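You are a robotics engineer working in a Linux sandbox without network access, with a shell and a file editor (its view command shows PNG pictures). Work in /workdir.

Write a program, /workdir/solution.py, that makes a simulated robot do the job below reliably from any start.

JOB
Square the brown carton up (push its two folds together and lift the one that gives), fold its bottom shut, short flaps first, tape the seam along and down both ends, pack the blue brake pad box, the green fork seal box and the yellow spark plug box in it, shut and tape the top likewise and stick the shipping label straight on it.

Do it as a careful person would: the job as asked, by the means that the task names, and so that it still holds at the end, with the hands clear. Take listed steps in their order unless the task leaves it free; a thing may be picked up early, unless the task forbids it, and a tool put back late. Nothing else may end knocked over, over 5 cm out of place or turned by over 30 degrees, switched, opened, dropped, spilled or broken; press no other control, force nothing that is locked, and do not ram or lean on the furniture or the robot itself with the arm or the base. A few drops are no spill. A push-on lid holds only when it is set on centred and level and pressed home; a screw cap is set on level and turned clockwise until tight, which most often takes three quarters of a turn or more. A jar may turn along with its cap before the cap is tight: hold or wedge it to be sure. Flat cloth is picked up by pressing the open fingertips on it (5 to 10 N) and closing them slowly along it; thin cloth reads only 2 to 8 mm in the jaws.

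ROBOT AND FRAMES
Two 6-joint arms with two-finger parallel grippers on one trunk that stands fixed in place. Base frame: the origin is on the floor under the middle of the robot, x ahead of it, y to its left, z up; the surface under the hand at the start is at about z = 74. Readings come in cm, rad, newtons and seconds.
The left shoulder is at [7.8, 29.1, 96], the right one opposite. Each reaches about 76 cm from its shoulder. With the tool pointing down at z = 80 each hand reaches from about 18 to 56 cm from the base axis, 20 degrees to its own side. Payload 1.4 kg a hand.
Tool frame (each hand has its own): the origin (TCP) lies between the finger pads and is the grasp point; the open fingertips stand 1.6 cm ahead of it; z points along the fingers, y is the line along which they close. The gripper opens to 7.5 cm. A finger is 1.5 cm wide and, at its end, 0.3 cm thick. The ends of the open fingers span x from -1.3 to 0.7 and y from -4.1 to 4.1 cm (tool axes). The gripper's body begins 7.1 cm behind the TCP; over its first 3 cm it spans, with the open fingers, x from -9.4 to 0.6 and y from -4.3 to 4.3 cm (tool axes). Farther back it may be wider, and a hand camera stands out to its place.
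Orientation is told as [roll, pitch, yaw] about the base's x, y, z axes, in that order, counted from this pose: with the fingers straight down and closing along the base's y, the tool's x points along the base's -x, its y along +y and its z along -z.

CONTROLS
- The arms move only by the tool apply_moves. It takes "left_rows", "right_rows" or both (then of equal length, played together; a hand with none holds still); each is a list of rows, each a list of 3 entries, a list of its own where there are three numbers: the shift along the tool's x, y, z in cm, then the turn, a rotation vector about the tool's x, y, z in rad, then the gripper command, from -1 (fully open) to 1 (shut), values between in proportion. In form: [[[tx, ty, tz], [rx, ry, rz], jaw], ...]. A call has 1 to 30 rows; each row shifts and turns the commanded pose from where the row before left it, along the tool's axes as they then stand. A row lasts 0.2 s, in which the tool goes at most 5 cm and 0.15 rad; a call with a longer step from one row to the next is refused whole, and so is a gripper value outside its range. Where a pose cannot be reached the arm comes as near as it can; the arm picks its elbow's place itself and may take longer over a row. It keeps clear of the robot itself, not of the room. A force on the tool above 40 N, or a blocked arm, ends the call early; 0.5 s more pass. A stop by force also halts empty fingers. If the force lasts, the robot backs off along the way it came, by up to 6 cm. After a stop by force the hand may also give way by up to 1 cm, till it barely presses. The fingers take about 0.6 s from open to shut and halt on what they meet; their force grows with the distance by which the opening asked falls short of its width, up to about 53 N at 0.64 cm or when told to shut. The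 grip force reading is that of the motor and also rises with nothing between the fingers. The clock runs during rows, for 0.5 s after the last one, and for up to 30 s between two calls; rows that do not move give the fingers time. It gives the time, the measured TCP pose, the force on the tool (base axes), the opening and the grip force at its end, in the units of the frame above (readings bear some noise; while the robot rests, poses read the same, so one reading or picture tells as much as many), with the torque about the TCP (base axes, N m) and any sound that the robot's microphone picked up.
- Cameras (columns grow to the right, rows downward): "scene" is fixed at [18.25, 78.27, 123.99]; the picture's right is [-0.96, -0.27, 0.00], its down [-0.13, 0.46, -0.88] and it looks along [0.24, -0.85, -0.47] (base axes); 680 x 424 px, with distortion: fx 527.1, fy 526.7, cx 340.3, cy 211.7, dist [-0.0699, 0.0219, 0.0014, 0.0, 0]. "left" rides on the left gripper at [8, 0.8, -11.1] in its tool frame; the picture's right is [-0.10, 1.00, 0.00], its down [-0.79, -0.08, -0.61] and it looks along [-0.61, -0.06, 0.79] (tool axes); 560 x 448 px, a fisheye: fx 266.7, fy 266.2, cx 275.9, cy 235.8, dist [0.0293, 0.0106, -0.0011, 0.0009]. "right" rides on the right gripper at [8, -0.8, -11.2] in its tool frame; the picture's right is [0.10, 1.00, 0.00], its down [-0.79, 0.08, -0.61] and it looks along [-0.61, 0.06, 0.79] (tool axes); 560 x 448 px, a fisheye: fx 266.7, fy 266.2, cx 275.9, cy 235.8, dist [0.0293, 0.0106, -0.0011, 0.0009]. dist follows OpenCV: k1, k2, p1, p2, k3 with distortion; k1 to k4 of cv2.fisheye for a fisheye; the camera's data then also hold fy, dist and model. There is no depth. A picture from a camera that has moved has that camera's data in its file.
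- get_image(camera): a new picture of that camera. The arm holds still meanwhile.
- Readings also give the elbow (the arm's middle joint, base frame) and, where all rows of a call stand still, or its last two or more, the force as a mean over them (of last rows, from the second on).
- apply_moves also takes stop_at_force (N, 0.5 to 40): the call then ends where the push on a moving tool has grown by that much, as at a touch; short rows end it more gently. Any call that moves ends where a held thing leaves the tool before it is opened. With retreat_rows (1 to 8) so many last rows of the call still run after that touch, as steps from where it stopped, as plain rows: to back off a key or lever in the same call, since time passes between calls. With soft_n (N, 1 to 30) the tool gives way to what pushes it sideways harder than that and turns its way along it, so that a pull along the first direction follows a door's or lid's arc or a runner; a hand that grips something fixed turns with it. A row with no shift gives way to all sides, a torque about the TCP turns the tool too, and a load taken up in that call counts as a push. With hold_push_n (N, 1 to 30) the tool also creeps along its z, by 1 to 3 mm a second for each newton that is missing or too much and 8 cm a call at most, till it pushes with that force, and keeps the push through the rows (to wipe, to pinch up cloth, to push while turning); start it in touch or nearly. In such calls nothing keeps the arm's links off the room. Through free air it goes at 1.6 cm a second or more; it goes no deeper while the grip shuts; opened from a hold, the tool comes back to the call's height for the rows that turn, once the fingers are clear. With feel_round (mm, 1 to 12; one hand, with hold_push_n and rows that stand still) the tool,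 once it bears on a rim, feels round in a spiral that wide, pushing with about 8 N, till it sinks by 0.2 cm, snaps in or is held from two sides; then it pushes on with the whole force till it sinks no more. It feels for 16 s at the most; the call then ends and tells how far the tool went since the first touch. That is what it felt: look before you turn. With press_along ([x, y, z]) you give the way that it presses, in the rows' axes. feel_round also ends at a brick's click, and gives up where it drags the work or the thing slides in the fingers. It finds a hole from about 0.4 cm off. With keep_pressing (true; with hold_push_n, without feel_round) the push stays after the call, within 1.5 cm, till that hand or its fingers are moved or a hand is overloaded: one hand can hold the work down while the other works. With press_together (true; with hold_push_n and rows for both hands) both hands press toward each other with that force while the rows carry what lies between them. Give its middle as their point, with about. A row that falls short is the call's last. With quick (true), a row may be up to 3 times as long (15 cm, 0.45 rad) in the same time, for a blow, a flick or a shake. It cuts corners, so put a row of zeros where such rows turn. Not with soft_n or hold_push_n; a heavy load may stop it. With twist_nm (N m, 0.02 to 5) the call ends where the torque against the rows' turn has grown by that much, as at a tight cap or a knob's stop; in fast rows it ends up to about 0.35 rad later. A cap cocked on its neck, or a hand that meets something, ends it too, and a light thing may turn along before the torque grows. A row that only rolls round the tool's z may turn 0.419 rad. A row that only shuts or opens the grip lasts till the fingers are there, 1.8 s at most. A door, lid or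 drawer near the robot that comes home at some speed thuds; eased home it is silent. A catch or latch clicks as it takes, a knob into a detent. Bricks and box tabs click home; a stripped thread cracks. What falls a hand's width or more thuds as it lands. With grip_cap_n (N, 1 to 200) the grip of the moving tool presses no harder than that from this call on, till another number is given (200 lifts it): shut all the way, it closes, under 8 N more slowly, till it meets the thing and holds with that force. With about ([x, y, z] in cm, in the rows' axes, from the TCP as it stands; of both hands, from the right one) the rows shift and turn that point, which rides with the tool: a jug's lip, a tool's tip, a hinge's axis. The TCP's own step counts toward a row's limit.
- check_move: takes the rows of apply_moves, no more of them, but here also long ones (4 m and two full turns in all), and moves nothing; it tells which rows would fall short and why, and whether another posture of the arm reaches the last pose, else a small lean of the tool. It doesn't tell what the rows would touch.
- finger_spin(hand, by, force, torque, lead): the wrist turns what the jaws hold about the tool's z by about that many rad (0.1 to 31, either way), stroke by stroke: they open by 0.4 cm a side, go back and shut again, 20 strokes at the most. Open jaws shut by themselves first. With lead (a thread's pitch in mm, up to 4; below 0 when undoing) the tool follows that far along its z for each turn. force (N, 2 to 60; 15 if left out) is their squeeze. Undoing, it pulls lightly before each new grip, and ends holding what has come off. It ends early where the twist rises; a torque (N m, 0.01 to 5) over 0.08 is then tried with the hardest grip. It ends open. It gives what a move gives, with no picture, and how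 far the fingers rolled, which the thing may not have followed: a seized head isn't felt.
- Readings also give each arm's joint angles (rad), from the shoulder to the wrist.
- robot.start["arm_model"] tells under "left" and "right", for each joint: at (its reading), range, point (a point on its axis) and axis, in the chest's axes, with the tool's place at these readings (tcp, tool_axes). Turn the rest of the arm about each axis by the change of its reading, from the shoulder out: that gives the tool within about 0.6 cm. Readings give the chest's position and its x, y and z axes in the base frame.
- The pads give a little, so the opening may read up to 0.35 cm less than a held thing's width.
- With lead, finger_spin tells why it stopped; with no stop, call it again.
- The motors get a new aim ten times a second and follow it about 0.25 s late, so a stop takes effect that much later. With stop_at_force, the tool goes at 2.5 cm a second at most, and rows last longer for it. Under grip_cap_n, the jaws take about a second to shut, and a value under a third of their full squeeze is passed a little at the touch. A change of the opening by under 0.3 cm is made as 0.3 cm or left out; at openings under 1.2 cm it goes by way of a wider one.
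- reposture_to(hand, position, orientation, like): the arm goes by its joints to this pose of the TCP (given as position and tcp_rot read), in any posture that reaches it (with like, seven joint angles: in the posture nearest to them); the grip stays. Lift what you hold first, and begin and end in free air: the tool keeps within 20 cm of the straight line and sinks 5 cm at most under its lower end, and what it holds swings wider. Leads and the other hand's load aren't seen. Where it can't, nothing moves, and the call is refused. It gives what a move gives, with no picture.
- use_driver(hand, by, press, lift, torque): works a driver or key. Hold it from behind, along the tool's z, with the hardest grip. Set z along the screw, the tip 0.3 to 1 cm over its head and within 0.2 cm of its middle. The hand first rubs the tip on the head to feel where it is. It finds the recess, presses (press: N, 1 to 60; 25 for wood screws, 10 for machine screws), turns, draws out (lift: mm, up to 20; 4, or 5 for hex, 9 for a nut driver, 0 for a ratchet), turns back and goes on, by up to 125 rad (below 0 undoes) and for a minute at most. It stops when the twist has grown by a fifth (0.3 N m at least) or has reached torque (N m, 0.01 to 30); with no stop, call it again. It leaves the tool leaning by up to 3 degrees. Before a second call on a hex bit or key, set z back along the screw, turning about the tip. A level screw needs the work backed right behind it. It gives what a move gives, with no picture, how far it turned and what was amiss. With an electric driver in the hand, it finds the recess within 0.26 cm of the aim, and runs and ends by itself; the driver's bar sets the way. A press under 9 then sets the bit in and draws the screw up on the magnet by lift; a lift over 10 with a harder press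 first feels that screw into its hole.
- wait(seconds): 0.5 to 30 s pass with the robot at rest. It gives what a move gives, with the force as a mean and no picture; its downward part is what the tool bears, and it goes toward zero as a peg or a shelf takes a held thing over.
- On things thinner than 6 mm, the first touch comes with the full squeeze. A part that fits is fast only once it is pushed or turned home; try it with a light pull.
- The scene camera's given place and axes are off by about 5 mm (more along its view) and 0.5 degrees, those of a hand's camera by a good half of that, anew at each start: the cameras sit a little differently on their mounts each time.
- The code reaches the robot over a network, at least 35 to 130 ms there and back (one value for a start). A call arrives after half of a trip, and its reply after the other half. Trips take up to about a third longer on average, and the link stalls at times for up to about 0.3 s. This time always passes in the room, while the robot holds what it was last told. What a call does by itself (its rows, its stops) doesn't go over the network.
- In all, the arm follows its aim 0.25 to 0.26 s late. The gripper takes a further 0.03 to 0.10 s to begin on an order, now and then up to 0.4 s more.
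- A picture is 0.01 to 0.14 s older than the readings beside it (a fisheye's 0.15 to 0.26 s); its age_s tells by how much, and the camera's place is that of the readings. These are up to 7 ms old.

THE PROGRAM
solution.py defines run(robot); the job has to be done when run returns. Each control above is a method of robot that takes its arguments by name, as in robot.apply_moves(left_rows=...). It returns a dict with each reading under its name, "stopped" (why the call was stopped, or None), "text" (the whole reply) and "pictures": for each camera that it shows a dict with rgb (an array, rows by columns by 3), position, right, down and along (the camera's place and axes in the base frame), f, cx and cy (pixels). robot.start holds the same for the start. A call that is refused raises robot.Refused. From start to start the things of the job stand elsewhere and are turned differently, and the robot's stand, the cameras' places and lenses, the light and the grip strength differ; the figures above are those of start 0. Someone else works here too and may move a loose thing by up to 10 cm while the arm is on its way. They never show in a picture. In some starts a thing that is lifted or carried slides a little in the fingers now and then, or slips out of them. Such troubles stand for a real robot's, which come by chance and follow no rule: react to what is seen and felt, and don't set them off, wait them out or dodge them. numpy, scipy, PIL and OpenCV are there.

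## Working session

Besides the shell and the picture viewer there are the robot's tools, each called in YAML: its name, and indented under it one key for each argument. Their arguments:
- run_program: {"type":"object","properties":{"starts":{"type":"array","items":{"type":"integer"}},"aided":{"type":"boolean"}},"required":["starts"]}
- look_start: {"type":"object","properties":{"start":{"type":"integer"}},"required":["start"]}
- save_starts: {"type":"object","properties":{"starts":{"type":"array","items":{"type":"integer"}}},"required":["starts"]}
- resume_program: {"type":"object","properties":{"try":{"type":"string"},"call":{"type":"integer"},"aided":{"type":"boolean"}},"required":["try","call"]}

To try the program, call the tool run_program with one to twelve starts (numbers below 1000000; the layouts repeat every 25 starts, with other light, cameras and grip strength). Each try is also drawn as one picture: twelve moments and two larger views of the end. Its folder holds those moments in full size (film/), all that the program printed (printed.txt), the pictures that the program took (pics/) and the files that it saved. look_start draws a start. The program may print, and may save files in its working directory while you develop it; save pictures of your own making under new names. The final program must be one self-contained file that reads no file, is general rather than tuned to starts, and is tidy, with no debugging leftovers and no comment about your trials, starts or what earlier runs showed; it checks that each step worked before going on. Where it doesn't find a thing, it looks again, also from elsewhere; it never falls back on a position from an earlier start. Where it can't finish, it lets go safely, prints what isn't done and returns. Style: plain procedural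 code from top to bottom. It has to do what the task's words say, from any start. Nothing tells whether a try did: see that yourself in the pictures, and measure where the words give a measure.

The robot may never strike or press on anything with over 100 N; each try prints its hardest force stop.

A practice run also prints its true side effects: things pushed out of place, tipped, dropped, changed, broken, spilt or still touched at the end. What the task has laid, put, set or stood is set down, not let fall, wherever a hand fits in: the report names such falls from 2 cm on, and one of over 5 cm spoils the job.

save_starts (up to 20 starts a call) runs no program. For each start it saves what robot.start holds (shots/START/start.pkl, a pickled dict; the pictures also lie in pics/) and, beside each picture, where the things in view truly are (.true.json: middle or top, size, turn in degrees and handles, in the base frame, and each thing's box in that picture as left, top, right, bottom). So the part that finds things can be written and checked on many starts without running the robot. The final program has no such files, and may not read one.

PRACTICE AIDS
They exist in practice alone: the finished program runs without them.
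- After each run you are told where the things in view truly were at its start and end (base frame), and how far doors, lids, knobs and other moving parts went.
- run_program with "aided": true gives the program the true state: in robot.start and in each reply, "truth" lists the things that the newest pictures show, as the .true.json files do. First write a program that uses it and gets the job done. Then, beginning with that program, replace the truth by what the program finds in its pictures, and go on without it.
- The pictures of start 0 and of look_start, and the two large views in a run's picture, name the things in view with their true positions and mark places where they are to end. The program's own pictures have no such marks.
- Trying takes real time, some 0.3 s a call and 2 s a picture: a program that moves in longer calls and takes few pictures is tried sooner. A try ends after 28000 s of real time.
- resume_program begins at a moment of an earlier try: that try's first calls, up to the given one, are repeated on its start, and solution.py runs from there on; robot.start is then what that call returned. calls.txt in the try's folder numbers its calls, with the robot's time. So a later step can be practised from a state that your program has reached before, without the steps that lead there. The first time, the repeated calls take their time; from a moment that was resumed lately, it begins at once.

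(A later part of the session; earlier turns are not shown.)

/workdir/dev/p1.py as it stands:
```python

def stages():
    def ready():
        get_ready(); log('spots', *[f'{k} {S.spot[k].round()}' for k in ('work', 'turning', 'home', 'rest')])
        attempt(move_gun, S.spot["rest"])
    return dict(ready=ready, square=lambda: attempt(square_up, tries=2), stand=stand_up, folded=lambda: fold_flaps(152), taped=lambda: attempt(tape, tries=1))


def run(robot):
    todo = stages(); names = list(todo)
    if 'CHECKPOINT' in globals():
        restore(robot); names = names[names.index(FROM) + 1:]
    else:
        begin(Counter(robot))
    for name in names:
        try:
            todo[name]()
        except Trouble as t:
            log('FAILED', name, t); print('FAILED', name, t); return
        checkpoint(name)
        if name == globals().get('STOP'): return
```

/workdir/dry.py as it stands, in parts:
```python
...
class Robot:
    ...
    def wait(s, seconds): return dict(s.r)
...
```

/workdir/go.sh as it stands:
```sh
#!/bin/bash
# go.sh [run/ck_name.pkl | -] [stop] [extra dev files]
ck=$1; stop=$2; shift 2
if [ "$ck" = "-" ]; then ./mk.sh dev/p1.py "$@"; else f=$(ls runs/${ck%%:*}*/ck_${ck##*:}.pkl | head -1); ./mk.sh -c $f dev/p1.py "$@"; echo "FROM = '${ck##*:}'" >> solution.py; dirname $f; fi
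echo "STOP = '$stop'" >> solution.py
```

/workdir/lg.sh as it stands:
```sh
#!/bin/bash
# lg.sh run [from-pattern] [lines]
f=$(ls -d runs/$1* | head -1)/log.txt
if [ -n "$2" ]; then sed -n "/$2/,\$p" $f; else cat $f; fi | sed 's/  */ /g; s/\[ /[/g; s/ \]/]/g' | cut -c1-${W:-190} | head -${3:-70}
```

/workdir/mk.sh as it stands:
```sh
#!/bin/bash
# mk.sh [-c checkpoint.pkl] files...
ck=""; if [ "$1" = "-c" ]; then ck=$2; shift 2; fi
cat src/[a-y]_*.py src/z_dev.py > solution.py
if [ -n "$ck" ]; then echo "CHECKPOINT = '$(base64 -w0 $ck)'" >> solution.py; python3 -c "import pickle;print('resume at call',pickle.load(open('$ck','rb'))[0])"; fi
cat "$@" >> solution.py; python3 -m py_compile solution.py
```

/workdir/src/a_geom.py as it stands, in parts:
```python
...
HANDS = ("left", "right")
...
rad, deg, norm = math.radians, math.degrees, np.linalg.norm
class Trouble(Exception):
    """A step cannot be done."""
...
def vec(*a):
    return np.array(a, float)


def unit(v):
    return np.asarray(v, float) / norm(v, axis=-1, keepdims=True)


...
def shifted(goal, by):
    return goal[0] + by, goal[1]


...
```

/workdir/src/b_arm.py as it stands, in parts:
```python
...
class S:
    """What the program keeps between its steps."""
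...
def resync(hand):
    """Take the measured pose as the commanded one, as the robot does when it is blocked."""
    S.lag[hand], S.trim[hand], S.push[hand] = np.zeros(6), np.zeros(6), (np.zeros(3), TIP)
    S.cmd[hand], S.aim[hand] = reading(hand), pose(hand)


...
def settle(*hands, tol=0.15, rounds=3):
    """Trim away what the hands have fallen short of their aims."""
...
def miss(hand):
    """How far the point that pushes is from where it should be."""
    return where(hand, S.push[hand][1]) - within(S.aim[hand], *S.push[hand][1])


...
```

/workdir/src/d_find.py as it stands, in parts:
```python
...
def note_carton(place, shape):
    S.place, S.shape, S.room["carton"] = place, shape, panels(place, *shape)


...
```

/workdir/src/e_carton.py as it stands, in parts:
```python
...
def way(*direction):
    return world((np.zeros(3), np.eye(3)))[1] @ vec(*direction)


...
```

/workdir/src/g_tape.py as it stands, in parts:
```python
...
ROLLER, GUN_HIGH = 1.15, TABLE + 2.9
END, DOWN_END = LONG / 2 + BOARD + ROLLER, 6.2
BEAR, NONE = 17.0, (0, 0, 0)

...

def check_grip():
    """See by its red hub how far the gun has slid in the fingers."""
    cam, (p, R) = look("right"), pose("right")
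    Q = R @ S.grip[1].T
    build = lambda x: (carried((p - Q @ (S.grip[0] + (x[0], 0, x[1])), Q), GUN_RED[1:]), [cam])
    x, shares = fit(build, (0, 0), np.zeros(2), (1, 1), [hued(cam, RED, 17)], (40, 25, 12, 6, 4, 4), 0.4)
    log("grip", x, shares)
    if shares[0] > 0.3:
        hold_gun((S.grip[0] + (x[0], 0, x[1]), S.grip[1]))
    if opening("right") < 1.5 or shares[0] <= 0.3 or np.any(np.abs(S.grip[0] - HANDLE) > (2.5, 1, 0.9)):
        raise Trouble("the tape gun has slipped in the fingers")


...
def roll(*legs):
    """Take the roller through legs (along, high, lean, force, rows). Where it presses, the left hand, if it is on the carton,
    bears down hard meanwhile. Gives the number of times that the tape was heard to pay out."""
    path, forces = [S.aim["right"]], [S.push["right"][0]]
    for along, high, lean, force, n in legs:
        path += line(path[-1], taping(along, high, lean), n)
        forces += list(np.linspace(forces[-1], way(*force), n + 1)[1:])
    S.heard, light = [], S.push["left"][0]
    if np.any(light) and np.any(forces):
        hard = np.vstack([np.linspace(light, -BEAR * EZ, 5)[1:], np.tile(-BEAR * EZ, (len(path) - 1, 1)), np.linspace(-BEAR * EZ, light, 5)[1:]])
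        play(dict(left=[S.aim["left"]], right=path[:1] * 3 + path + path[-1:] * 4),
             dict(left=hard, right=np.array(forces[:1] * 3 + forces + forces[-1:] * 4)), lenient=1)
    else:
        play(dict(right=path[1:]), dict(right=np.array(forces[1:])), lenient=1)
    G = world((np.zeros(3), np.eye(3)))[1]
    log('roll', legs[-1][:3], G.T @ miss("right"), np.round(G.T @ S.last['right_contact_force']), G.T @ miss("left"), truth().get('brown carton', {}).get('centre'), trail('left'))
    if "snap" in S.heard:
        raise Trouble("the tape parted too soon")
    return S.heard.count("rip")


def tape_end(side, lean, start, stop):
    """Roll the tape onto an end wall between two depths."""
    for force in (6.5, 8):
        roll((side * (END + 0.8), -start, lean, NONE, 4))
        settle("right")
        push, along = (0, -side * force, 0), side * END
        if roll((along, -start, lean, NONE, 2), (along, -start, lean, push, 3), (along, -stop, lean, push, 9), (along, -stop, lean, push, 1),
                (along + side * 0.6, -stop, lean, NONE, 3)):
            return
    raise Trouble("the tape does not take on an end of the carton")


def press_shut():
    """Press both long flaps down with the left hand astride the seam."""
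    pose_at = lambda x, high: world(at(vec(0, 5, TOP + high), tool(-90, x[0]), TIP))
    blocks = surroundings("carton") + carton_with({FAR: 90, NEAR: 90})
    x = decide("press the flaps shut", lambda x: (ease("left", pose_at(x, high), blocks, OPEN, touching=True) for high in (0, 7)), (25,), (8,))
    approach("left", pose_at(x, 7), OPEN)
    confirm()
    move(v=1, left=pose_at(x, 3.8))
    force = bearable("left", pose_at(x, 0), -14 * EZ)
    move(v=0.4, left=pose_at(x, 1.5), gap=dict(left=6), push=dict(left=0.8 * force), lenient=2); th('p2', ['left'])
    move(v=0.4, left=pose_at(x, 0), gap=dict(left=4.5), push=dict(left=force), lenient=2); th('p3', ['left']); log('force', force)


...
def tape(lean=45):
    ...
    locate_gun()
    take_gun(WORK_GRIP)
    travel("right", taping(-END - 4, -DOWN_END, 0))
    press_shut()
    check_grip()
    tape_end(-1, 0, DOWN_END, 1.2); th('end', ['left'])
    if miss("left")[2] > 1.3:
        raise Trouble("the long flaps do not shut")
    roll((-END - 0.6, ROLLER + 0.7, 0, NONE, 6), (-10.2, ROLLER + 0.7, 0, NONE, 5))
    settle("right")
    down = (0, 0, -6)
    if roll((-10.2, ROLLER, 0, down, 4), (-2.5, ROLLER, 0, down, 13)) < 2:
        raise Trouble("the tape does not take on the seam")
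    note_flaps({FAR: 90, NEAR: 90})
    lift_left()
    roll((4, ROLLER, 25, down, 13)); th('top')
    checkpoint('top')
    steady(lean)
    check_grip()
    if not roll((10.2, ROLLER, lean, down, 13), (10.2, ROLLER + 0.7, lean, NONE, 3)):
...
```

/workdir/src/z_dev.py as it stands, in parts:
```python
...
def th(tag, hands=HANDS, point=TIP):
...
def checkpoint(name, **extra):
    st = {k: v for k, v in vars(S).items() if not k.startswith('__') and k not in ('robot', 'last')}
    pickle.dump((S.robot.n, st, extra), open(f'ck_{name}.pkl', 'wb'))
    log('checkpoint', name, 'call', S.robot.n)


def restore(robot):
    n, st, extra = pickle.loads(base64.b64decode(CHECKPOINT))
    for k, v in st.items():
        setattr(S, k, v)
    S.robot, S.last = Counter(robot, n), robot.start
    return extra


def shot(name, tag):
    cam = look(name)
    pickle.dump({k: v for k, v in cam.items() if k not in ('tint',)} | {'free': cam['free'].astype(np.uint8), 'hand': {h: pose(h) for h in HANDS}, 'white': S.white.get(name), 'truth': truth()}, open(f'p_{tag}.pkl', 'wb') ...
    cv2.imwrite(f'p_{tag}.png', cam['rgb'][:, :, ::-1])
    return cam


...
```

```bash
cd /workdir && ls runs/078*/ runs/078*/film; cat dev/e37.py; cat src/c_see.py | head -150
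```

```text
runs/078_start1/:
calls.txt
cams.pkl
film
film.png
log.txt
pics
printed.txt
solution.py

runs/078_start1/film:
00_657s.png
01_657s.png
02_661s.png
03_661s.png
04_661s.png
05_696s.png
06_696s.png
07_697s.png
08_697s.png
09_697s.png
10_728s.png
11_728s.png

def run(robot):
    restore(robot)
    stay('left', push=dict(left=np.zeros(3)))
    move(v=1, left=shifted(S.aim['left'], way(0, 4, 8)))
    S.room['carton'] = carton_with({FAR: 47, NEAR: 47})
    S.place = shifted(S.place, 9 * EZ)
    held = S.held['right']
    travel('left', PARK['left'])
    travel('right', taping(0, ROLLER + 2, 0))
    def rel(a, b):
        return [(a[1].T @ (b[0] - a[0])).tolist(), np.radians(turn_of(a[1].T @ b[1])).tolist(), 1]
    for x in (vec(-65.03, -6.43, -40.14, 4.87, 4.02), vec(-65, 5, -40, 5.5, 8), vec(-55, -20, -90, 5.5, 8)):
        hold = fingertips(world((vec(x[3], x[4], TOP), np.eye(3)))[0], EZ, leaning(x))
        try: travel('left', hold, 0)
        except Trouble as t: log(t); continue
        for high, lean, d in ((1, 45, (1, 0, 0)), (-5.8, 45, (1, 0, 0)), (-2, 45, (0, 1, 0)), (-2, 35, (1, 0, 0))):
            goals = [shifted(taping(END, high, lean), way(*d) * k) for k in range(-4, 14)]
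            cmds = [fk('right', solve('right', g)[0])[:2] for g in goals]
            rows = [rel(a, b) for a, b in zip([S.cmd['right']] + cmds, cmds)]
            text = S.robot.check_move(right_rows=rows)['text']
            m = re.search(r'row (\d+)[^\n]{0,70}', text)
            k = int(m.group(1)) - 1 if m else len(goals) - 1
            S.held['right'] = held[:0]
            A, B = figure('left', hold, 0), figure('right', goals[k], 2.2)
            D = cdist(A[0], B[0]) - A[1][:, None] - B[1]; i, j = np.unravel_index(D.argmin(), D.shape)
            S.held['right'] = held; G = figure('right', goals[k], 2.2)
            log(x.round(), high, lean, d, 'shift', k - 4, 'mine %.1f' % D.min(), ((A[0][i] - hold[0]) @ hold[1]).round(0), A[1][i], ((B[0][j] - goals[k][0]) @ goals[k][1]).round(0), B[1][j], 'with gun %.1f' % (cdist(A[0], G[0]) - A[1][:, None] - G[1]).min(), m.group(0)[:60] if m else text[:60])


# ---------------------------------------------------------------- seeing

TABLE = 74.0
CARD = vec(0.19, -0.29)     # the carton's colour: logs of red and of blue over green, beside the bench's
RED, ORANGE = -2, -38       # hues: the directions of such colours


def project(cam, points):
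    c = (np.atleast_2d(points) - cam["position"]) @ cam["axes"]
    k = cam["dist"]
    if cam["fisheye"]:
        r = np.hypot(c[:, 0], c[:, 1]) + 1e-9
        t = np.arctan2(r, c[:, 2])
        g = np.minimum(t * (1 + k[0] * t**2 + k[1] * t**4 + k[2] * t**6 + k[3] * t**8), 4) / r
        x, y = c[:, 0] * g, c[:, 1] * g
    else:
        a, b = (c[:, :2] / np.maximum(c[:, 2:], 1.0)).T
        r2 = np.minimum(a * a + b * b, 1.5)
        g = 1 + k[0] * r2 + k[1] * r2**2 + k[4] * r2**3
        x, y = a * g + 2 * k[2] * a * b + k[3] * (r2 + 2 * a * a), b * g + k[2] * (r2 + 2 * b * b) + 2 * k[3] * a * b
    return np.column_stack([cam["f"] * x + cam["cx"], cam["fy"] * y + cam["cy"]])


def rays(cam, px):
    px = np.atleast_2d(np.asarray(px, float))
    x, y = (px[:, 0] - cam["cx"]) / cam["f"], (px[:, 1] - cam["cy"]) / cam["fy"]
    k = cam["dist"]
    if cam["fisheye"]:
        t = r = np.hypot(x, y) + 1e-9
        for _ in range(8):
            t = r / (1 + k[0] * t**2 + k[1] * t**4 + k[2] * t**6 + k[3] * t**8)
        c = np.column_stack([np.sin(t) * x / r, np.sin(t) * y / r, np.cos(t)])
    else:
        a, b = x, y
        for _ in range(8):
            r2 = a * a + b * b
            g = 1 + k[0] * r2 + k[1] * r2**2 + k[4] * r2**3
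            a, b = (x - 2 * k[2] * a * b - k[3] * (r2 + 2 * a * a)) / g, (y - k[2] * (r2 + 2 * b * b) - 2 * k[3] * a * b) / g
        c = unit(np.column_stack([a, b, np.ones_like(a)]))
    return c @ cam["axes"].T


def sample(image, px):
    """The image's values at pixels (any shape by 2); 0 outside it."""
    flat = np.asarray(px, np.float32).reshape(-1, 2)
    rows = np.resize(flat, (len(flat) // 1000 + 1, 1000, 2))
    return cv2.remap(image, rows, None, cv2.INTER_LINEAR).reshape(-1, *image.shape[2:])[:len(flat)].reshape(px.shape[:-1] + image.shape[2:])


def placed(cam, cal, goal=None):
    """The picture with its camera where a calibration puts it (or where it would be with the tool at goal)."""
    p, R = goal or (calibrated(cam["name"], cam["joints"], cal) if cam["name"] in HANDS else (np.zeros(3), np.eye(3)))
    return dict(cam, position=p + R @ (cam["mount"][0] + cal[12:15]), axes=R @ turn(cal[15:18]) @ cam["mount"][1])


def develop(name, picture):
    """A picture with its camera's true place, its colours beside the bench's, and where the robot does not hide the room."""
    axes = Rotation.from_matrix(np.column_stack([picture[k] for k in ("right", "down", "along")])).as_matrix()
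    p, R = reading(name) if name in HANDS else (np.zeros(3), np.eye(3))
    cam = dict(picture, name=name, fisheye=picture.get("model") == "fisheye", mount=(R.T @ (picture["position"] - p), R.T @ axes),
               joints=joints(name) if name in HANDS else None)
    cam = placed(cam, S.cal[name])
    rgb = picture["rgb"].astype(np.float32)
    free = np.ones(rgb.shape[:2], np.uint8)
    for hand in HANDS:
        own = hand == name
        parts = hand_parts(pose(hand), opening(hand))
        load = [pose(hand)[0] + S.held[hand][::len(S.held[hand]) // 60 + 1] @ pose(hand)[1].T] if S.thing[hand] and not own else []
        for part in parts[:4] if own else parts + arm_parts(hand) + load:
            dense = (part[:, None] + (part[None] - part[:, None]) * np.linspace(0, 0.5, 4)[:, None, None, None]).reshape(-1, 3)
            dense = dense[unit(dense - cam["position"]) @ cam["axes"][:, 2] > 0.1]
            if len(dense):
                cv2.fillConvexPoly(free, cv2.convexHull(project(cam, dense).clip(-3000, 3000).astype(np.int32)), 0)
    if cam["fisheye"]:
        v, u = np.indices(free.shape)
        free[np.hypot(u - cam["cx"], v - cam["cy"]) > 1.13 * cam["f"]] = 0
    cam["free"] = cv2.erode(free, np.ones((5, 5), np.uint8), borderValue=0).astype(np.float32)
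    tint = np.log((rgb[..., [0, 2]] + 10) / (rgb[..., [1]] + 10))
    grey = (rgb[..., 1] > 110) & (rgb.max(2) < 252) & (norm(tint - (0.03, -0.07), axis=2) < 0.17) & (free > 0)
    if grey.sum() > 2000:
        S.white[name] = np.median(tint[grey], axis=0)
    cam["tint"] = tint - S.white.get(name, np.zeros(2, np.float32))
    return cam


def learn_eye(cam):
    """Note how far inside the part of the picture that the hand leaves free each pixel lies."""
    inside = np.pad(cam["free"], 1).astype(np.uint8)
    room = cv2.distanceTransform(inside, cv2.DIST_L2, 3) - cv2.distanceTransform(1 - inside, cv2.DIST_L2, 3)
    S.eye[cam["name"]] = {k: v for k, v in cam.items() if k not in ("rgb", "tint", "free")} | {"room": room[1:-1, 1:-1]}


def look(name):
    return develop(name, S.robot.get_image(camera=name)["pictures"][name])


def vantage(hand, points, back, high, turned=0.0):
    """A free pose from which the hand's camera sees the points: about this far back from them toward the shoulder,
    or turned from that way, and this high over them."""
    eye, middle = S.eye[hand], np.mean(points, axis=0)
    blocks, beside = surroundings(), mate(hand)
    yaw = heading(middle - (6, 30 * side_of(hand), 0)) + turned
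    pose_at = lambda x: at(middle + rot(EZ, yaw) @ x[3:], tool(*x[:3]), eye["mount"][0])

    def judge(x):
        cam = placed(eye, S.cal[hand], pose_at(x))
        yield 4 * np.mean(np.clip(sample(eye["room"], project(cam, points)) / 15, 0, 1)) - 3
        yield 4 * ease(hand, pose_at(x), blocks, OPEN, beside) - 4.6

    return pose_at(choose(judge, (yaw, deg(math.atan2(back, high)) - 15, 0, -back, 0, high), (25, 15, 35, 4, 4, 3), 300, 0.3)[0])


def watch(hand, points, *how):
    """Go to a vantage and take a picture."""
    travel(hand, vantage(hand, points, *how), OPEN)
    stay(hand, n=1)
    return look(hand)


def likeness(cam, colour):
    """1 where the picture has this colour, falling to 0 at the bench's grey and as far off in any other way."""
    d = cam["tint"] - np.float32(colour)
    way = unit(colour).astype(np.float32)
    return np.clip(1 - np.hypot(d @ way, 1.5 * (d @ (way[::-1] * np.float32((1, -1))))) / norm(colour), 0, 0.8).astype(np.float32) / 0.8


def hued(cam, hue, width=22):
    """1 where the picture has a strong colour of this hue."""
    a, b = cam["tint"][..., 0], cam["tint"][..., 1]
    off = np.abs(wrap(np.degrees(np.arctan2(b, a)) - hue))
    return (np.clip((width - off) / 10 + 0.5, 0, 1) * np.clip((np.hypot(a, b) - 0.15) / 0.25, 0, 1)).astype(np.float32)


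def edge_samples(blocks, step):
    """Points on the blocks' edges: block number, place in half sizes, and the axis that the edge runs along."""
    out = []
    for k, (_, _, s) in enumerate(blocks):
        for i in np.flatnonzero(s > 0.6):
            for t in np.linspace(-1, 1, int(2 * s[i] / step) + 3)[1:-1]:
                out += [(k, *np.roll((t, a, b), i), i) for a in (-1, 1) for b in (-1, 1)]
    out = np.array(out)
    return out[:, 0].astype(int), out[:, 1:4], out[:, 4].astype(int)


def edge_points(blocks, samples):
    k, u, i = samples
    c, A, s = (np.array(part) for part in zip(*blocks))
    return c[k] + np.einsum("nij,nj->ni", A[k], u * s[k]), A[k, :, i]
```

View /workdir/runs/078_start1/film.png

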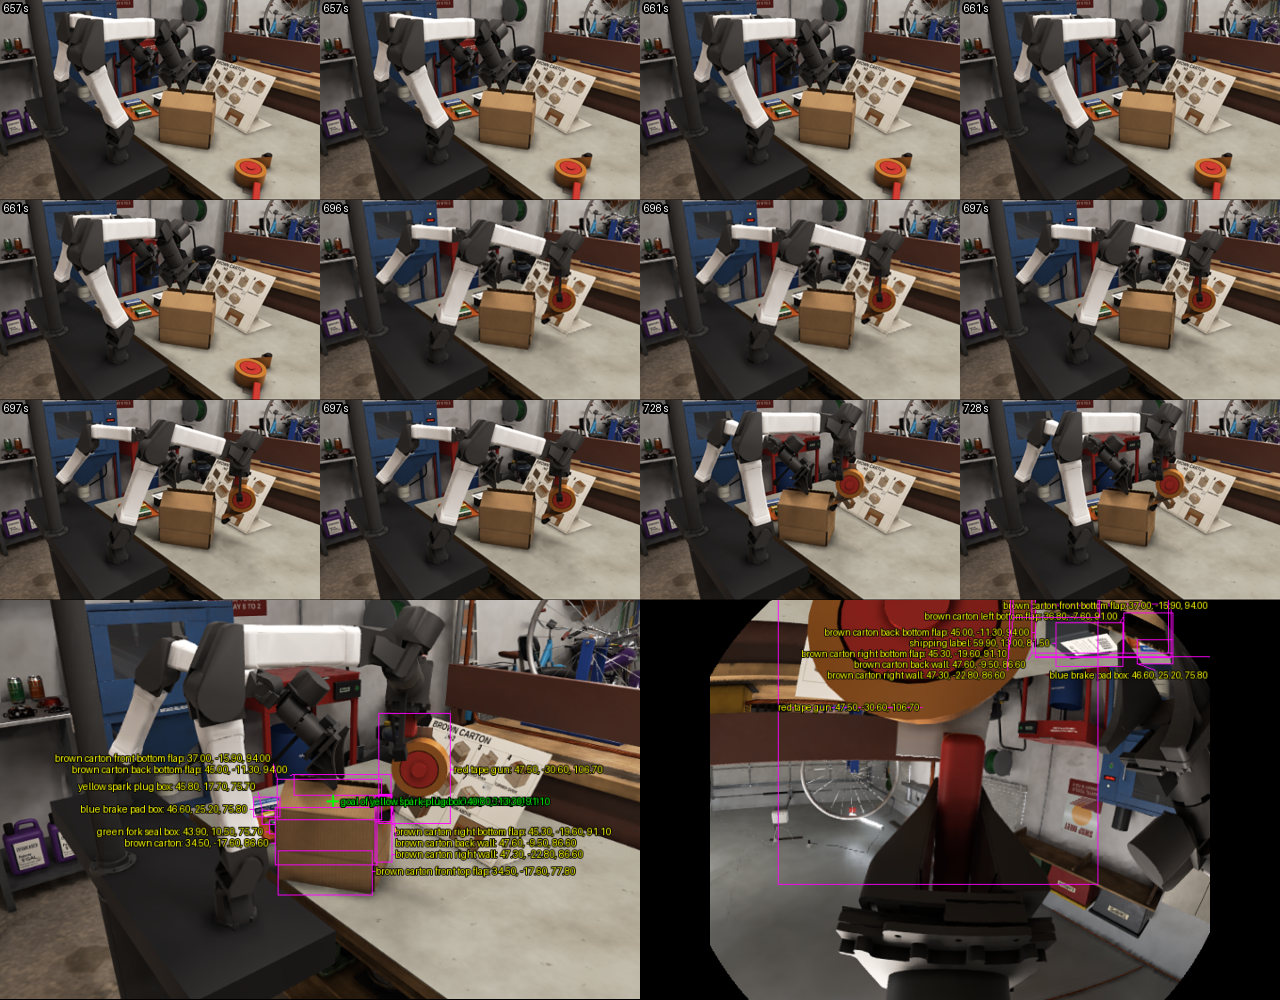

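```bash
cd /workdir && for r in 075 076 077; do echo "--- $r"; W=170 ./lg.sh $r | tail -22; done; cat dev/e35.py dev/e36.py
```

```text
--- 075
f 3 high -1.5 R [0.03 0.35 0.02] [-1. -1. -7.] L [-0.1 -0.09 -0.15] [-0. 6. 1.] [40.3, -25.3, 87.2]
f 0 high -1.5 R [-0.28 0.4 0.25] [-1. 4. -7.] L [-0.1 -0.12 -0.08] [-0. 2. 0.] [40.3, -25.3, 86.6]
f 0 high -5.8 R [0.4 0.19 0.07] [2. -4. -3.] L [-0.1 -0.15 -0.09] [-0. 1. 1.] [40.3, -25.3, 86.6]
f 4 high -5.8 R [0.39 0.05 0.12] [2. -7. -4.] L [-0.09 -0.11 -0.14] [-0. 5. 1.] [40.3, -25.3, 86.6]
 !! 406 ['2.1/4', '4.4/8'] heard: rip, rip
f 4 high -1.5 R [-0.01 0.43 -0.2] [-1. -4. -6.] L [-0.1 -0.09 -0.19] [-0. 6. 1.] [40.0, -25.4, 87.7]
f 0 high -1.5 R [-0.3 0.45 0.09] [-3. 4. -7.] L [-0.13 -0.14 -0.13] [1. 1. 0.] [40.0, -25.5, 86.6]
 !! 408 ['0.6/1', '2.7/7'] heard: snap
f 0 high -5.8 R [0.24 0.18 0.2] [2. -5. -3.] L [-0.15 -0.16 -0.14] [0. 1. 1.] [40.1, -25.5, 86.6]
f 5 high -5.8 R [0.24 0.05 0.17] [1. -8. -3.] L [-0.1 -0.07 -0.24] [1. 5. 1.] [40.0, -25.5, 86.6]
 !! 414 ['2.7/5', '4.9/11'] heard: rip
f 5 high -1.5 R [-0. 0.36 -0.15] [-0. -5. -5.] L [-0.08 -0.07 -0.25] [1. 5. 0.] [39.8, -25.6, 87.9]
f 0 high -1.5 R [-0.36 0.61 0.] [-2. 4. -7.] L [-0.1 -0.15 -0.16] [0. 0. 0.] [39.8, -25.7, 86.6]
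 !! 416 ['0.6/1', '2.8/6'] heard: snap
f 0 high -5.8 R [0.35 0.11 0.18] [1. -5. -2.] L [-0.09 -0.17 -0.16] [0. 2. 1.] [39.8, -25.7, 86.6]
f 6.5 high -5.8 R [0.22 -0.03 0.05] [3. -9. -2.] L [-0.11 -0.09 -0.29] [0. 7. 0.] [39.8, -25.7, 86.6]
f 6.5 high -1.5 R [-0.1 0.38 -0.21] [0. -5. -6.] L [-0.12 -0.08 -0.34] [0. 8. 1.] [39.4, -25.8, 88.1]
f 0 high -1.5 R [-0.32 0.47 0.13] [-3. 4. -6.] L [-0.04 -0.16 -0.22] [1. 1. 1.] [39.5, -26.0, 86.6]
f 0 high -5.8 R [0.43 0.14 0.29] [1. -3. -3.] L [-0.04 -0.15 -0.27] [1. 1. 1.] [39.5, -26.0, 86.6]
f 8 high -5.8 R [0.28 0.11 0.25] [2. -10. -2.] L [-0.11 -0.04 -0.41] [0. 8. 0.] [39.5, -25.9, 86.6]
f 8 high -1.5 R [0. 0.67 -0.09] [-1. -6. -6.] L [-0.11 -0.05 -0.41] [-0. 8. -0.] [39.1, -25.9, 88.3]
f 0 high -1.5 R [-0.2 0.58 0.22] [-2. 4. -6.] L [-0.04 -0.16 -0.29] [-1. 0. 1.] [39.2, -26.2, 86.6]
--- 076
roll -13.5 -5.8 0 [0.09 0.35 0.22] [2. -4. -3.] [40.5, -25.4, 86.6] 4.2/9
roll -12.5 -5.8 0 [0.27 0.16 0.09] [3. -4. -2.] [40.5, -25.4, 86.6] 4.1/9
 !! 397 ['8.6/15', '4.2/8'] heard: rip, rip
N14 #397 [40.4, -25.4, 86.6] -55.0 90 bb=90 fb=90 lb=94 rb=93 bt=1 ft=1 lw=89 L[44.2 -17.6 92.4] e[0.5 -0.3 0.5] F[-2 0 9] g4.5 d8.6/15 R[56.8 -33.8 109.5] e[-0.1 0.2 -0.
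took 5.600000000000023
 !! 398 ['8.6/15', '2.7/6'] heard: snap
roll -22.5 -3 0 [-0.02 -0.28 0.02] [-3. 7. -9.] [40.4, -25.4, 86.6] 2.7/6
roll -13.5 -5.8 0 [-0.04 0.76 -0.05] [2. -4. -3.] [40.4, -25.4, 86.6] 4.3/9
roll -12.5 -5.8 0 [0.3 -0.03 0.15] [2. -5. -2.] [40.4, -25.4, 86.6] 4.1/8
 !! 402 ['8.6/15', '4.1/8'] heard: rip, rip
N18 #402 [40.4, -25.4, 86.6] -55.0 90 bb=90 fb=90 lb=94 rb=93 bt=1 ft=1 lw=89 L[44.4 -17.6 92.4] e[0.7 -0.3 0.5] F[-1 2 8] g4.5 d8.6/15 R[56.9 -33.8 109.5] e[0. 0.2 -0.] 
took 5.600000000000023
 !! 403 ['8.6/15', '2.7/6'] heard: snap
roll -22.5 -3 0 [-0.17 -0.4 0.07] [-3. 6. -8.] [40.4, -25.4, 86.6] 2.7/6
roll -13.5 -5.8 0 [0.01 0.54 0.02] [3. -4. -2.] [40.4, -25.4, 86.6] 4.2/9
roll -12.5 -5.8 0 [0.14 0.17 -0.06] [3. -4. -2.] [40.4, -25.4, 86.6] 4.2/9
--- 077
[-65. -6. -40. 5. 4.] 1 45 (1, 0, 0) shift 6 mine -0.2 [1. -7. -26.] 4.0 [-1. 1. 2.] 0.0 with gun -0.2 row 11, 12, 13, 14, 15, 16, 17, 18 (row 11: the arm would me
[-65. -6. -40. 5. 4.] -5.8 45 (1, 0, 0) shift 6 mine 1.5 [9. -12. -33.] 4.0 [-9. 6. -7.] 0.0 with gun -2.4 row 11, 12, 13, 14, 15, 16, 17, 18 (row 11: the arm would me
[-65. -6. -40. 5. 4.] -2 45 (0, 1, 0) shift 5 mine 4.0 [5. -9. -30.] 4.0 [-1. 1. 2.] 0.0 with gun 0.9 row 10, 11, 12, 13, 14, 15, 16, 17, 18 (row 10: the arm woul
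[-65. -6. -40. 5. 4.] -2 35 (1, 0, 0) shift 6 mine 0.7 [-1. -6. -24.] 4.0 [-1. 1. 2.] 0.0 with gun 0.4 row 11, 12, 13, 14, 15, 16, 17, 18 (row 11: the arm would me
[-65. 5. -40. 6. 8.] 1 45 (1, 0, 0) shift 10 mine -0.9 [2. -8. -24.] 4.0 [-1. 1. 2.] 0.0 with gun -0.9 row 15, 16, 17, 18 (row 15: the arm would meet the other arm
[-65. 5. -40. 6. 8.] -5.8 45 (1, 0, 0) shift 9 mine 0.7 [12. -13. -29.] 4.0 [-9. 6. -7.] 0.0 with gun -2.5 row 14, 15, 16, 17, 18 (row 14: the arm would meet the other
[-65. 5. -40. 6. 8.] -2 45 (0, 1, 0) shift 10 mine 4.3 [12. -13. -29.] 4.0 [-1. 1. 2.] 0.0 with gun 2.5 row 15, 16, 17, 18 (row 15: the arm would meet the other arm
[-65. 5. -40. 6. 8.] -2 35 (1, 0, 0) shift 10 mine 0.1 [-0. -7. -22.] 4.0 [-1. 1. 2.] 0.0 with gun 0.0 row 15, 16, 17, 18 (row 15: the arm would meet the other arm
[-55. -20. -90. 6. 8.] 1 45 (1, 0, 0) shift 0 mine 1.0 [-6. -2. -23.] 4.0 [-1. 1. 2.] 0.0 with gun 0.4 row 5, 6, 7, 8, 9, 10, 11, 12, 13, 14, 15, 16, 17, 18 (row 5
[-55. -20. -90. 6. 8.] -5.8 45 (1, 0, 0) shift 3 mine 0.1 [-5. -1. -20.] 4.0 [-3. -2. -0.] 0.0 with gun -2.9 row 8, 9, 10, 11, 12, 13, 14, 15, 16, 17, 18 (row 8: the arm
[-55. -20. -90. 6. 8.] -2 45 (0, 1, 0) shift 10 mine 0.6 [-5. -7. -31.] 4.0 [-3. -2. -1.] 0.0 with gun -2.3 row 15, 16, 17, 18 (row 15: the arm would meet the other arm
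[-55. -20. -90. 6. 8.] -2 35 (1, 0, 0) shift 2 mine -0.4 [-5. -1. -20.] 4.0 [-1. 1. 2.] 0.0 with gun -0.5 row 7, 8, 9, 10, 11, 12, 13, 14, 15, 16, 17, 18 (row 7: the 

def run(robot):
    restore(robot)
    to_work((FAR, NEAR))
    locate_gun()
    take_gun(WORK_GRIP)
    approach("right", taping(-END - 4, -5.8, 0), point=in_tool(WORK_GRIP, np.zeros(3)))
    shot('right', 'held'); shot('scene', 'helds')
    R = world((np.zeros(3), tool(-90, 65)))[1]
    n = way(0, 1, 0)
    back = lambda off: fingertips(world((vec(0, LONG / 2 + BOARD + off, 0), np.eye(3)))[0], n, R, OPEN)
    approach('left', back(3), OPEN, foremost(n, R, OPEN))
    move(v=1, left=back(0.5)); settle('left')
    def both(high, f, off=0.0):
        move(v=0.5, n=3, left=back(0), right=taping(-END - off, high, 0), push=dict(left=-f * n, right=f * n), lenient=1)
        G = world((np.zeros(3), np.eye(3)))[1]
        log('f', f, 'high', high, 'R', G.T @ miss('right'), np.round(G.T @ S.last['right_contact_force']), 'L', G.T @ miss('left'), np.round(G.T @ S.last['left_contact_force']), truth().get('brown carton', {}).get('centre'))
    for f in (2, 3, 4, 5, 6.5, 8):
        move(v=1, right=taping(-END - 1, -5.8, 0)); settle('right')
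        both(-5.8, 0)
        both(-5.8, f)
        both(-1.5, f)
        both(-1.5, 0, 0.5)
        move(v=1.5, right=taping(-END - 10, -3, 0))
    shot('right', 'a')

def run(robot):
    restore(robot)
    roll(-END - 1, -5.8, 0); settle('right')
    roll(-END, -5.8, 0)
    for N in (14, 18):
        keys = vec(0, 3, 6, 8, 17, 19, 22, 23)
        ts = np.arange(1, 24)
        n = np.interp(ts, keys, (8, N, N, N, N, N, 8, 8)); f = np.interp(ts, keys, (0, 0, 6, 6, 6, 0, 0, 0)); high = np.interp(ts, keys, (-5.8, -5.8, -5.8, -5.8, -1.5, -1.5, -1.5, -1.5))
        t0 = S.last['time']
        play(dict(left=[S.aim['left']] * len(ts), right=[taping(-END, h, 0) for h in high]), dict(left=-n[:, None] * EZ, right=f[:, None] * way(0, 1, 0)))
        th('N%d' % N); log('took', S.last['time'] - t0)
        roll(-END - 10, -3, 0, v=1.5)
        roll(-END - 1, -5.8, 0, v=1.5); settle('right')
        roll(-END, -5.8, 0)
```

```bash
cd /workdir && python3 - <<'E'
s=open('src/g_tape.py').read()
s=s.replace("BEAR, NONE = 17.0, (0, 0, 0)","BEAR, NONE = 20.0, (0, 0, 0)")
old=s[s.index("def tape_end("):s.index("def press_shut")]
new='''def tape_end(side, lean, start, stop):
    """Roll the tape onto an end wall between two depths, and note by the roller where the wall then stands."""
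    for force in (5.5, 7):
        roll((side * (END + 0.8), -start, lean, NONE, 4))
        settle("right")
        push, along = vec(0, -side * force, 0), side * END
        taken = roll((along, -start, lean, NONE, 2), (along, -start, lean, push, 3), (along, -stop, lean, push, 10), (along, -stop, lean, 2.2 * unit(push), 3))
        note_carton(shifted(S.place, way(0, miss("right") @ way(0, 1, 0), 0)), S.shape)
        roll((along + side * 0.8, -stop, lean, NONE, 4))
        if taken:
            return
    raise Trouble("the tape does not take on an end of the carton")


'''
s=s.replace(old,new)
s=s.replace("    if np.any(light) and np.any(forces):","    if np.any(light) and norm(forces, axis=1).max() > 3:")
s=s.replace("""    roll((-END - 0.6, ROLLER + 0.7, 0, NONE, 6), (-10.2, ROLLER + 0.7, 0, NONE, 5))
    settle("right")
    down = (0, 0, -6)
    if roll((-10.2, ROLLER, 0, down, 4), (-2.5, ROLLER, 0, down, 13)) < 2:""","""    roll((-END - 0.8, ROLLER + 0.8, 0, NONE, 5), (-10, ROLLER + 0.8, 0, NONE, 6))
    settle("right")
    down = (0, 0, -6)
    if roll((-10, ROLLER, 0, down, 4), (-2.5, ROLLER, 0, down, 13)) < 2:""")
s=s.replace("    check_grip()\n    tape_end(-1","    check_grip(); checkpoint('pressed')\n    tape_end(-1")
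open('src/g_tape.py','w').write(s)
E
./go.sh 069:folded taped
```

```text
resume at call 353
runs/069_start1
```

resume_program:
  try: "069_start1"
  call: 353
  aided: true

```text
start 1: the program ran to its end; ended at 779 s after 69 calls; force stops 0; side effects: pc gun is still touched; picture: runs/079_start1/film.png
truly, at the start (base frame, cm): brown carton middle [48.0, -12.0, 74.2], turned -90.0 degrees; blue brake pad box middle [46.6, 25.2, 75.8], turned -9.0 degrees; brown carton inside top [43.5, -12.0, 81.8], turned -90.0 degrees; green fork seal box middle [43.9, 10.5, 75.7], turned -10.0 degrees; yellow spark plug box middle [45.8, 17.7, 75.7], turned -8.0 degrees; shipping label middle [59.9, 13.0, 81.5], turned -90.0 degrees; brown carton left bottom flap middle [39.5, -8.5, 74.8], turned to 0.0 degrees (shut 90.0, open 0.0); brown carton front bottom flap middle [39.1, -12.0, 74.2], turned to 0.0 degrees (shut 90.0, open 0.0); brown carton left wall middle [48.0, -8.5, 74.8], turned to 2.0 degrees (shut 90.0, open 0.0); brown carton back bottom flap middle [39.1, -27.0, 75.1], turned to 0.0 degrees (shut 90.0, open 0.0); brown carton right bottom flap middle [39.5, -30.5, 74.4], turned to -0.0 degrees (shut 90.0, open 0.0); brown carton back wall middle [48.0, -27.0, 75.1], turned to 178.0 degrees (shut 90.0, open 0.0); brown carton left top flap middle [56.5, -8.5, 74.8], turned to 0.0 degrees (shut 90.0, open 0.0); brown carton front top flap middle [56.9, -12.0, 74.2], turned to 0.0 degrees (shut 90.0, open 0.0); brown carton right wall middle [48.0, -30.5, 74.4], turned to 2.0 degrees (shut 90.0, open 0.0); brown carton back top flap middle [56.9, -27.0, 75.1], turned to 0.0 degrees (shut 90.0, open 0.0)
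truly, at the end (base frame, cm): brown carton middle [50.2, -9.6, 88.0], turned -30.0 degrees; blue brake pad box middle [46.6, 25.2, 75.8], turned -9.0 degrees; brown carton inside top [54.6, -3.3, 92.5], turned -30.0 degrees; green fork seal box middle [43.9, 10.5, 75.7], turned -10.0 degrees; yellow spark plug box middle [45.8, 17.7, 75.7], turned -8.0 degrees; red tape gun middle [29.7, 3.0, 105.3], turned -52.0 degrees; brown carton left wall middle [44.7, 2.5, 89.6], turned to 88.3 degrees (shut 90.0, open 0.0); brown carton left bottom flap middle [48.4, 0.2, 93.4], turned to 93.7 degrees (shut 90.0, open 0.0); brown carton left top flap middle [43.7, 3.2, 81.2], turned to -0.0 degrees (shut 90.0, open 0.0); brown carton front bottom flap middle [52.7, -6.7, 93.0], turned to 90.4 degrees (shut 90.0, open 0.0); brown carton back bottom flap middle [57.0, -0.2, 93.0], turned to 90.4 degrees (shut 90.0, open 0.0); brown carton back wall middle [58.3, 3.4, 88.0], turned to 91.7 degrees (shut 90.0, open 0.0); brown carton front top flap middle [49.1, -8.9, 79.2], turned to 1.0 degrees (shut 90.0, open 0.0); orange spares tray middle [45.4, 17.8, 74.7], turned -99.0 degrees; brown carton back top flap middle [57.2, 4.1, 79.2], turned to 0.6 degrees (shut 90.0, open 0.0)
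truly, parts that move: brown carton left bottom flap turns from 90 (shut) to 0 (open) degrees: 0 at the start, 0 to 94.2 on the way, 93.7 at the end; brown carton front bottom flap turns from 90 (shut) to 0 (open) degrees: 0 at the start, 0 to 90.5 on the way, 90.4 at the end; brown carton left wall turns from 90 (shut) to 0 (open) degrees: 2 at the start, 2 to 88.5 on the way, 88.3 at the end; brown carton back bottom flap turns from 90 (shut) to 0 (open) degrees: 0 at the start, 0 to 90.5 on the way, 90.4 at the end; brown carton right bottom flap turns from 90 (shut) to 0 (open) degrees: -0 at the start, -0 to 93.3 on the way, 93.2 at the end; brown carton back wall turns from 90 (shut) to 0 (open) degrees: 178 at the start, 91.5 to 178 on the way, 91.7 at the end; brown carton left top flap turns from 90 (shut) to 0 (open) degrees: 0 at the start, 0 to 0 on the way, -0 at the end; brown carton front top flap turns from 90 (shut) to 0 (open) degrees: 0 at the start, 0 to 1 on the way, 1 at the end
FAILED taped the tape was not heard to part
```

```bash
cd /workdir && W=220 ./lg.sh 079
```

```text
== tape
carton [0. 0.06 0.06 91.36 48.63 45.82] [0.92 0.58 0.93] [0.97 0.93 0.98] err [-0.07 -0.46 0.] spread 0.01 sq 88.5
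gun [55.38 -56.75 28.77] 0.71 0.81
gun again [-0.22 0.03 0.36] 0.8658536585365854
gun #373 [40.4, -25.4, 86.6] -55.0 90 bb=47 fb=48 lb=94 rb=93 ft=1 lw=88 R[37.1 -63.3 78.3] e[0.2 -0.1 0.] F[-1 0 -5] g2.2 d3.7/5
decide press the flaps shut [46.34] 1.0
carton [-0.07 0.13 -0. 90.84] [0.97 0.57 0.87] [0.99 0.84 0.98] err [-0.15 -0.33 0.] spread 0.04 sq 88.5
p2 #384 [40.4, -25.5, 86.6] -54.0 90 bb=72 fb=73 lb=94 rb=93 ft=1 lw=88 L[43.7 -17.5 93.9] e[-0.1 -0.1 0.5] F[2 -2 7] g6.0 d5.2/9
p3 #385 [40.4, -25.5, 86.6] -54.0 90 bb=84 fb=84 lb=94 rb=93 ft=1 lw=88 L[43.9 -17.7 93.] e[0.1 -0.4 1.1] F[0 1 9] g4.5 d8.8/14
force [-0. -0. -7.87]
grip [0.25 0.04] [0.67]
checkpoint pressed call 386
roll (-13.3, -6.2, 0) [0.08 0.51 0.04] [2. -4. -3.] [-0.1 -0.45 1.09] [40.4, -25.5, 86.6] 8.8/14
 !! 389 ['8.4/14', '3.6/5'] heard: rip, rip
roll (-12.5, -1.2, 0) [-0.1 -0.15 0.25] [-2. -1. -7.] [-0.11 -0.63 0.5] [40.3, -25.5, 86.6] 8.4/14
roll (-13.3, -1.2, 0) [-0.21 0.16 0.08] [-2. 5. -7.] [-0.11 -0.63 0.5] [40.3, -25.5, 86.6] 8.4/14
end #390 [40.3, -25.5, 86.6] -54.0 90 bb=90 fb=90 lb=94 rb=93 ft=1 lw=88 L[44. -17.9 92.4] e[0.3 -0.6 0.5] F[-2 1 8] g4.5 d8.4/14
roll (-10, 1.95, 0) [-0.08 0.37 0.19] [2. -4. -1.] [-0.11 -0.63 0.5] [40.3, -25.5, 86.6] 8.4/14
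 !! 395 ['8.5/15', '0.4/0'] heard: rip, rip, rip
roll (-2.5, 1.15, 0) [0.21 -1.2 0.02] [1. -4. 3.] [-0.12 -0.72 0.5] [40.3, -25.5, 86.6] 8.5/15
 !! 399 ['0.8/1', '1.0/1'] heard: rip, rip, rip
roll (4, 1.15, 25) [0.03 0.18 0.07] [2. -1. 3.] [0.19 0.01 0.19] [40.3, -25.5, 86.6] 0.8/1
top #399 [40.3, -25.5, 86.6] -54.0 90 bb=90 fb=90 lb=94 rb=93 ft=1 lw=88 L[27.7 36.3 98.7] e[0.1 0.1 0.2] F[1 0 0] g4.5 d0.8/1 R[42.6 -13. 111.6] e[-0.1 0.2 0.1] F[2 1 3] g2.2 d1.0/1
checkpoint top call 399
decide steady the carton [-66.75 -11.54 -33.71 5.69 8.47] 1.0
carton [-0.19 0.03 0.26 91.25] [0.9 0.68 0.08] [0.99 0.97] err [-0.21 -0.32 0.] spread 0.05 sq 88.3
steady #405 [40.3, -25.5, 86.6] -54.0 90 bb=90 fb=90 lb=94 rb=93 ft=1 lw=88 L[46. -11.2 92.3] e[-0.6 0.3 -0.2] F[-2 2 11] g0.0 d7.3/11 R[42.5 -13.1 111.5] e[-0.1 0.2 0.] F[2 0 2] g2.2 d1.0/1
grip [-0.06 -0.05] [0.58]
 !! 407 ['7.2/11', '3.6/6'] heard: rip, rip
roll (10.2, 1.8499999999999999, 45) [-0.18 0.17 -0.26] [-0. -2. -6.] [-0.35 0.57 -0.33] [40.3, -25.5, 86.6] 7.2/11
roll (13.3, 1.8499999999999999, 45) [0.09 0.23 -0.18] [-2. -2. -6.] [-0.36 0.57 -0.32] [40.3, -25.5, 86.6] 7.2/11
roll (13.3, -1.2, 45) [0.07 0.4 0.26] [-0. -0. -2.] [-0.36 0.57 -0.32] [40.3, -25.5, 86.6] 7.2/11
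 !! 413 ['7.2/11', '1.8/5'] heard: rip, rip
roll (12.5, -6.2, 45) [0.01 -0.22 0.34] [0. 2. -2.] [-0.37 0.54 -0.34] [40.3, -25.5, 86.6] 7.2/11
roll (13.3, -6.2, 45) [-0.03 0.22 -0.] [-3. -2. -5.] [-0.37 0.54 -0.33] [40.3, -25.5, 86.6] 7.2/11
end #414 [40.3, -25.5, 86.6] -54.0 90 bb=90 fb=90 lb=94 rb=93 ft=1 lw=88 L[46. -11.3 92.3] e[-0.6 0.2 -0.3] F[-2 3 11] g0.0 d7.2/11 R[33.5 -0.9 101.5] e[-0.1 0. 0.1] F[-2 -4 -5] g2.2 d2.6/4
 !! 417 ['0.8/1', '2.5/4'] heard: snap
cut #418 [50.2, -9.6, 88.0] -30.0 90 bb=90 fb=90 lb=94 ft=1 lw=88 L[27.6 36.4 98.7] e[-0. 0.2 0.2] F[1 0 1] g0.0 d0.7/1 R[28.1 6.9 102.5] e[-0.2 0.3 0.1] F[0 -5 -5] g2.2 d1.9/4
TROUBLE the tape was not heard to part
FAILED taped the tape was not heard to part
```

View /workdir/runs/079_start1/film.png

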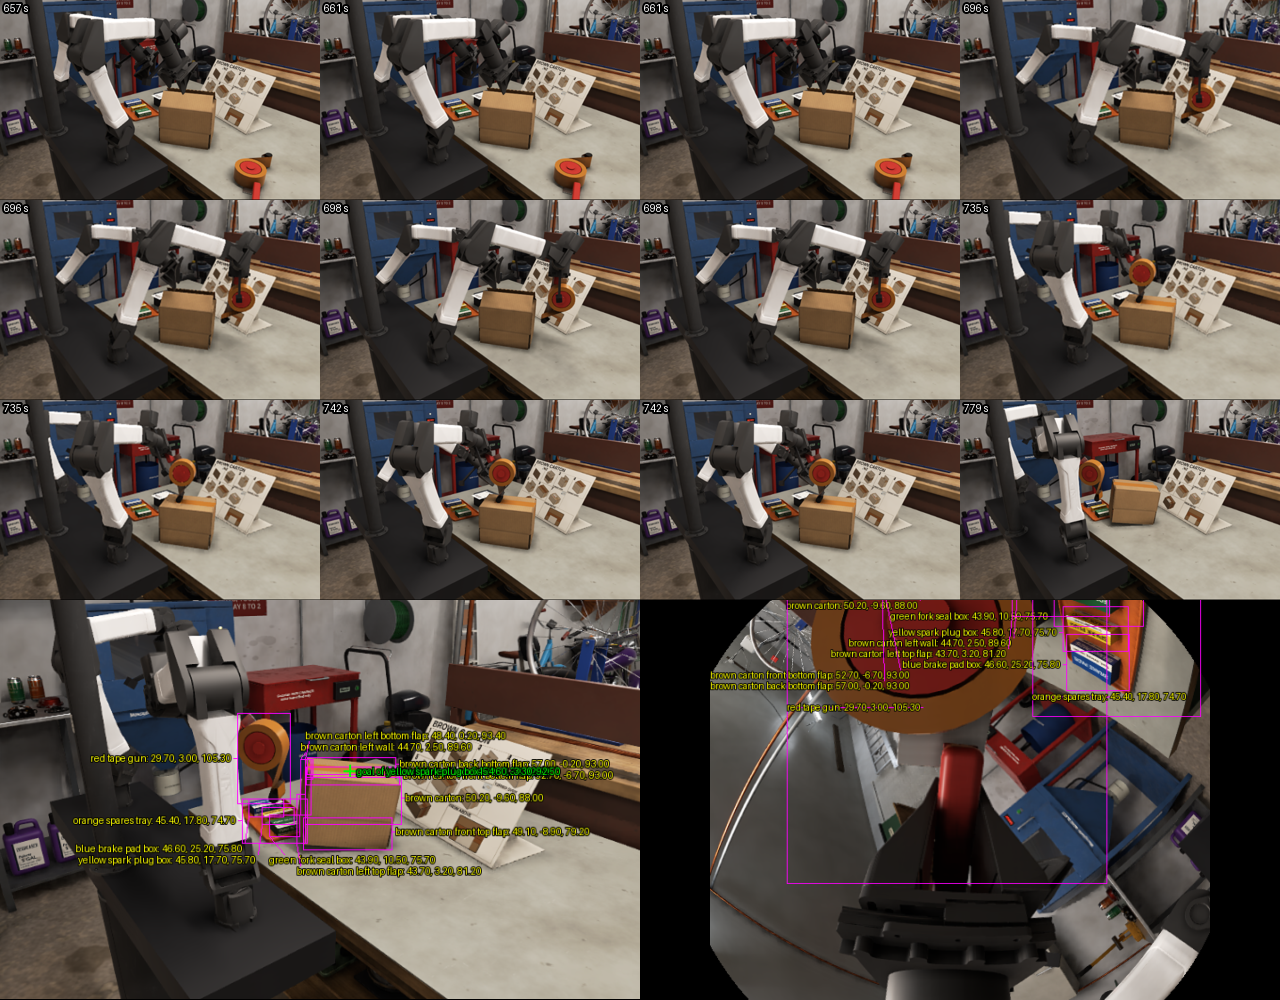

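```bash
cd /workdir && tail -8 runs/079*/calls.txt | cut -c1-220
```

```text
415 764.9 s apply_moves
416 766.4 s apply_moves
417 770.6 s apply_moves
418 773.2 s apply_moves
419 774.6 s apply_moves
420 776.2 s apply_moves
421 777.5 s apply_moves
422 779.3 s apply_moves
```

```bash
cd /workdir && cat > dev/e38.py <<'E'

def run(robot):
    restore(robot)
    S.last = robot.wait(seconds=0.5)
    for h in HANDS: resync(h)
    th('now'); shot('left', 'l'); shot('scene', 's'); shot('right', 'r')
E
./go.sh 079:top taped dev/e38.py
```

```text
resume at call 399
runs/079_start1
```

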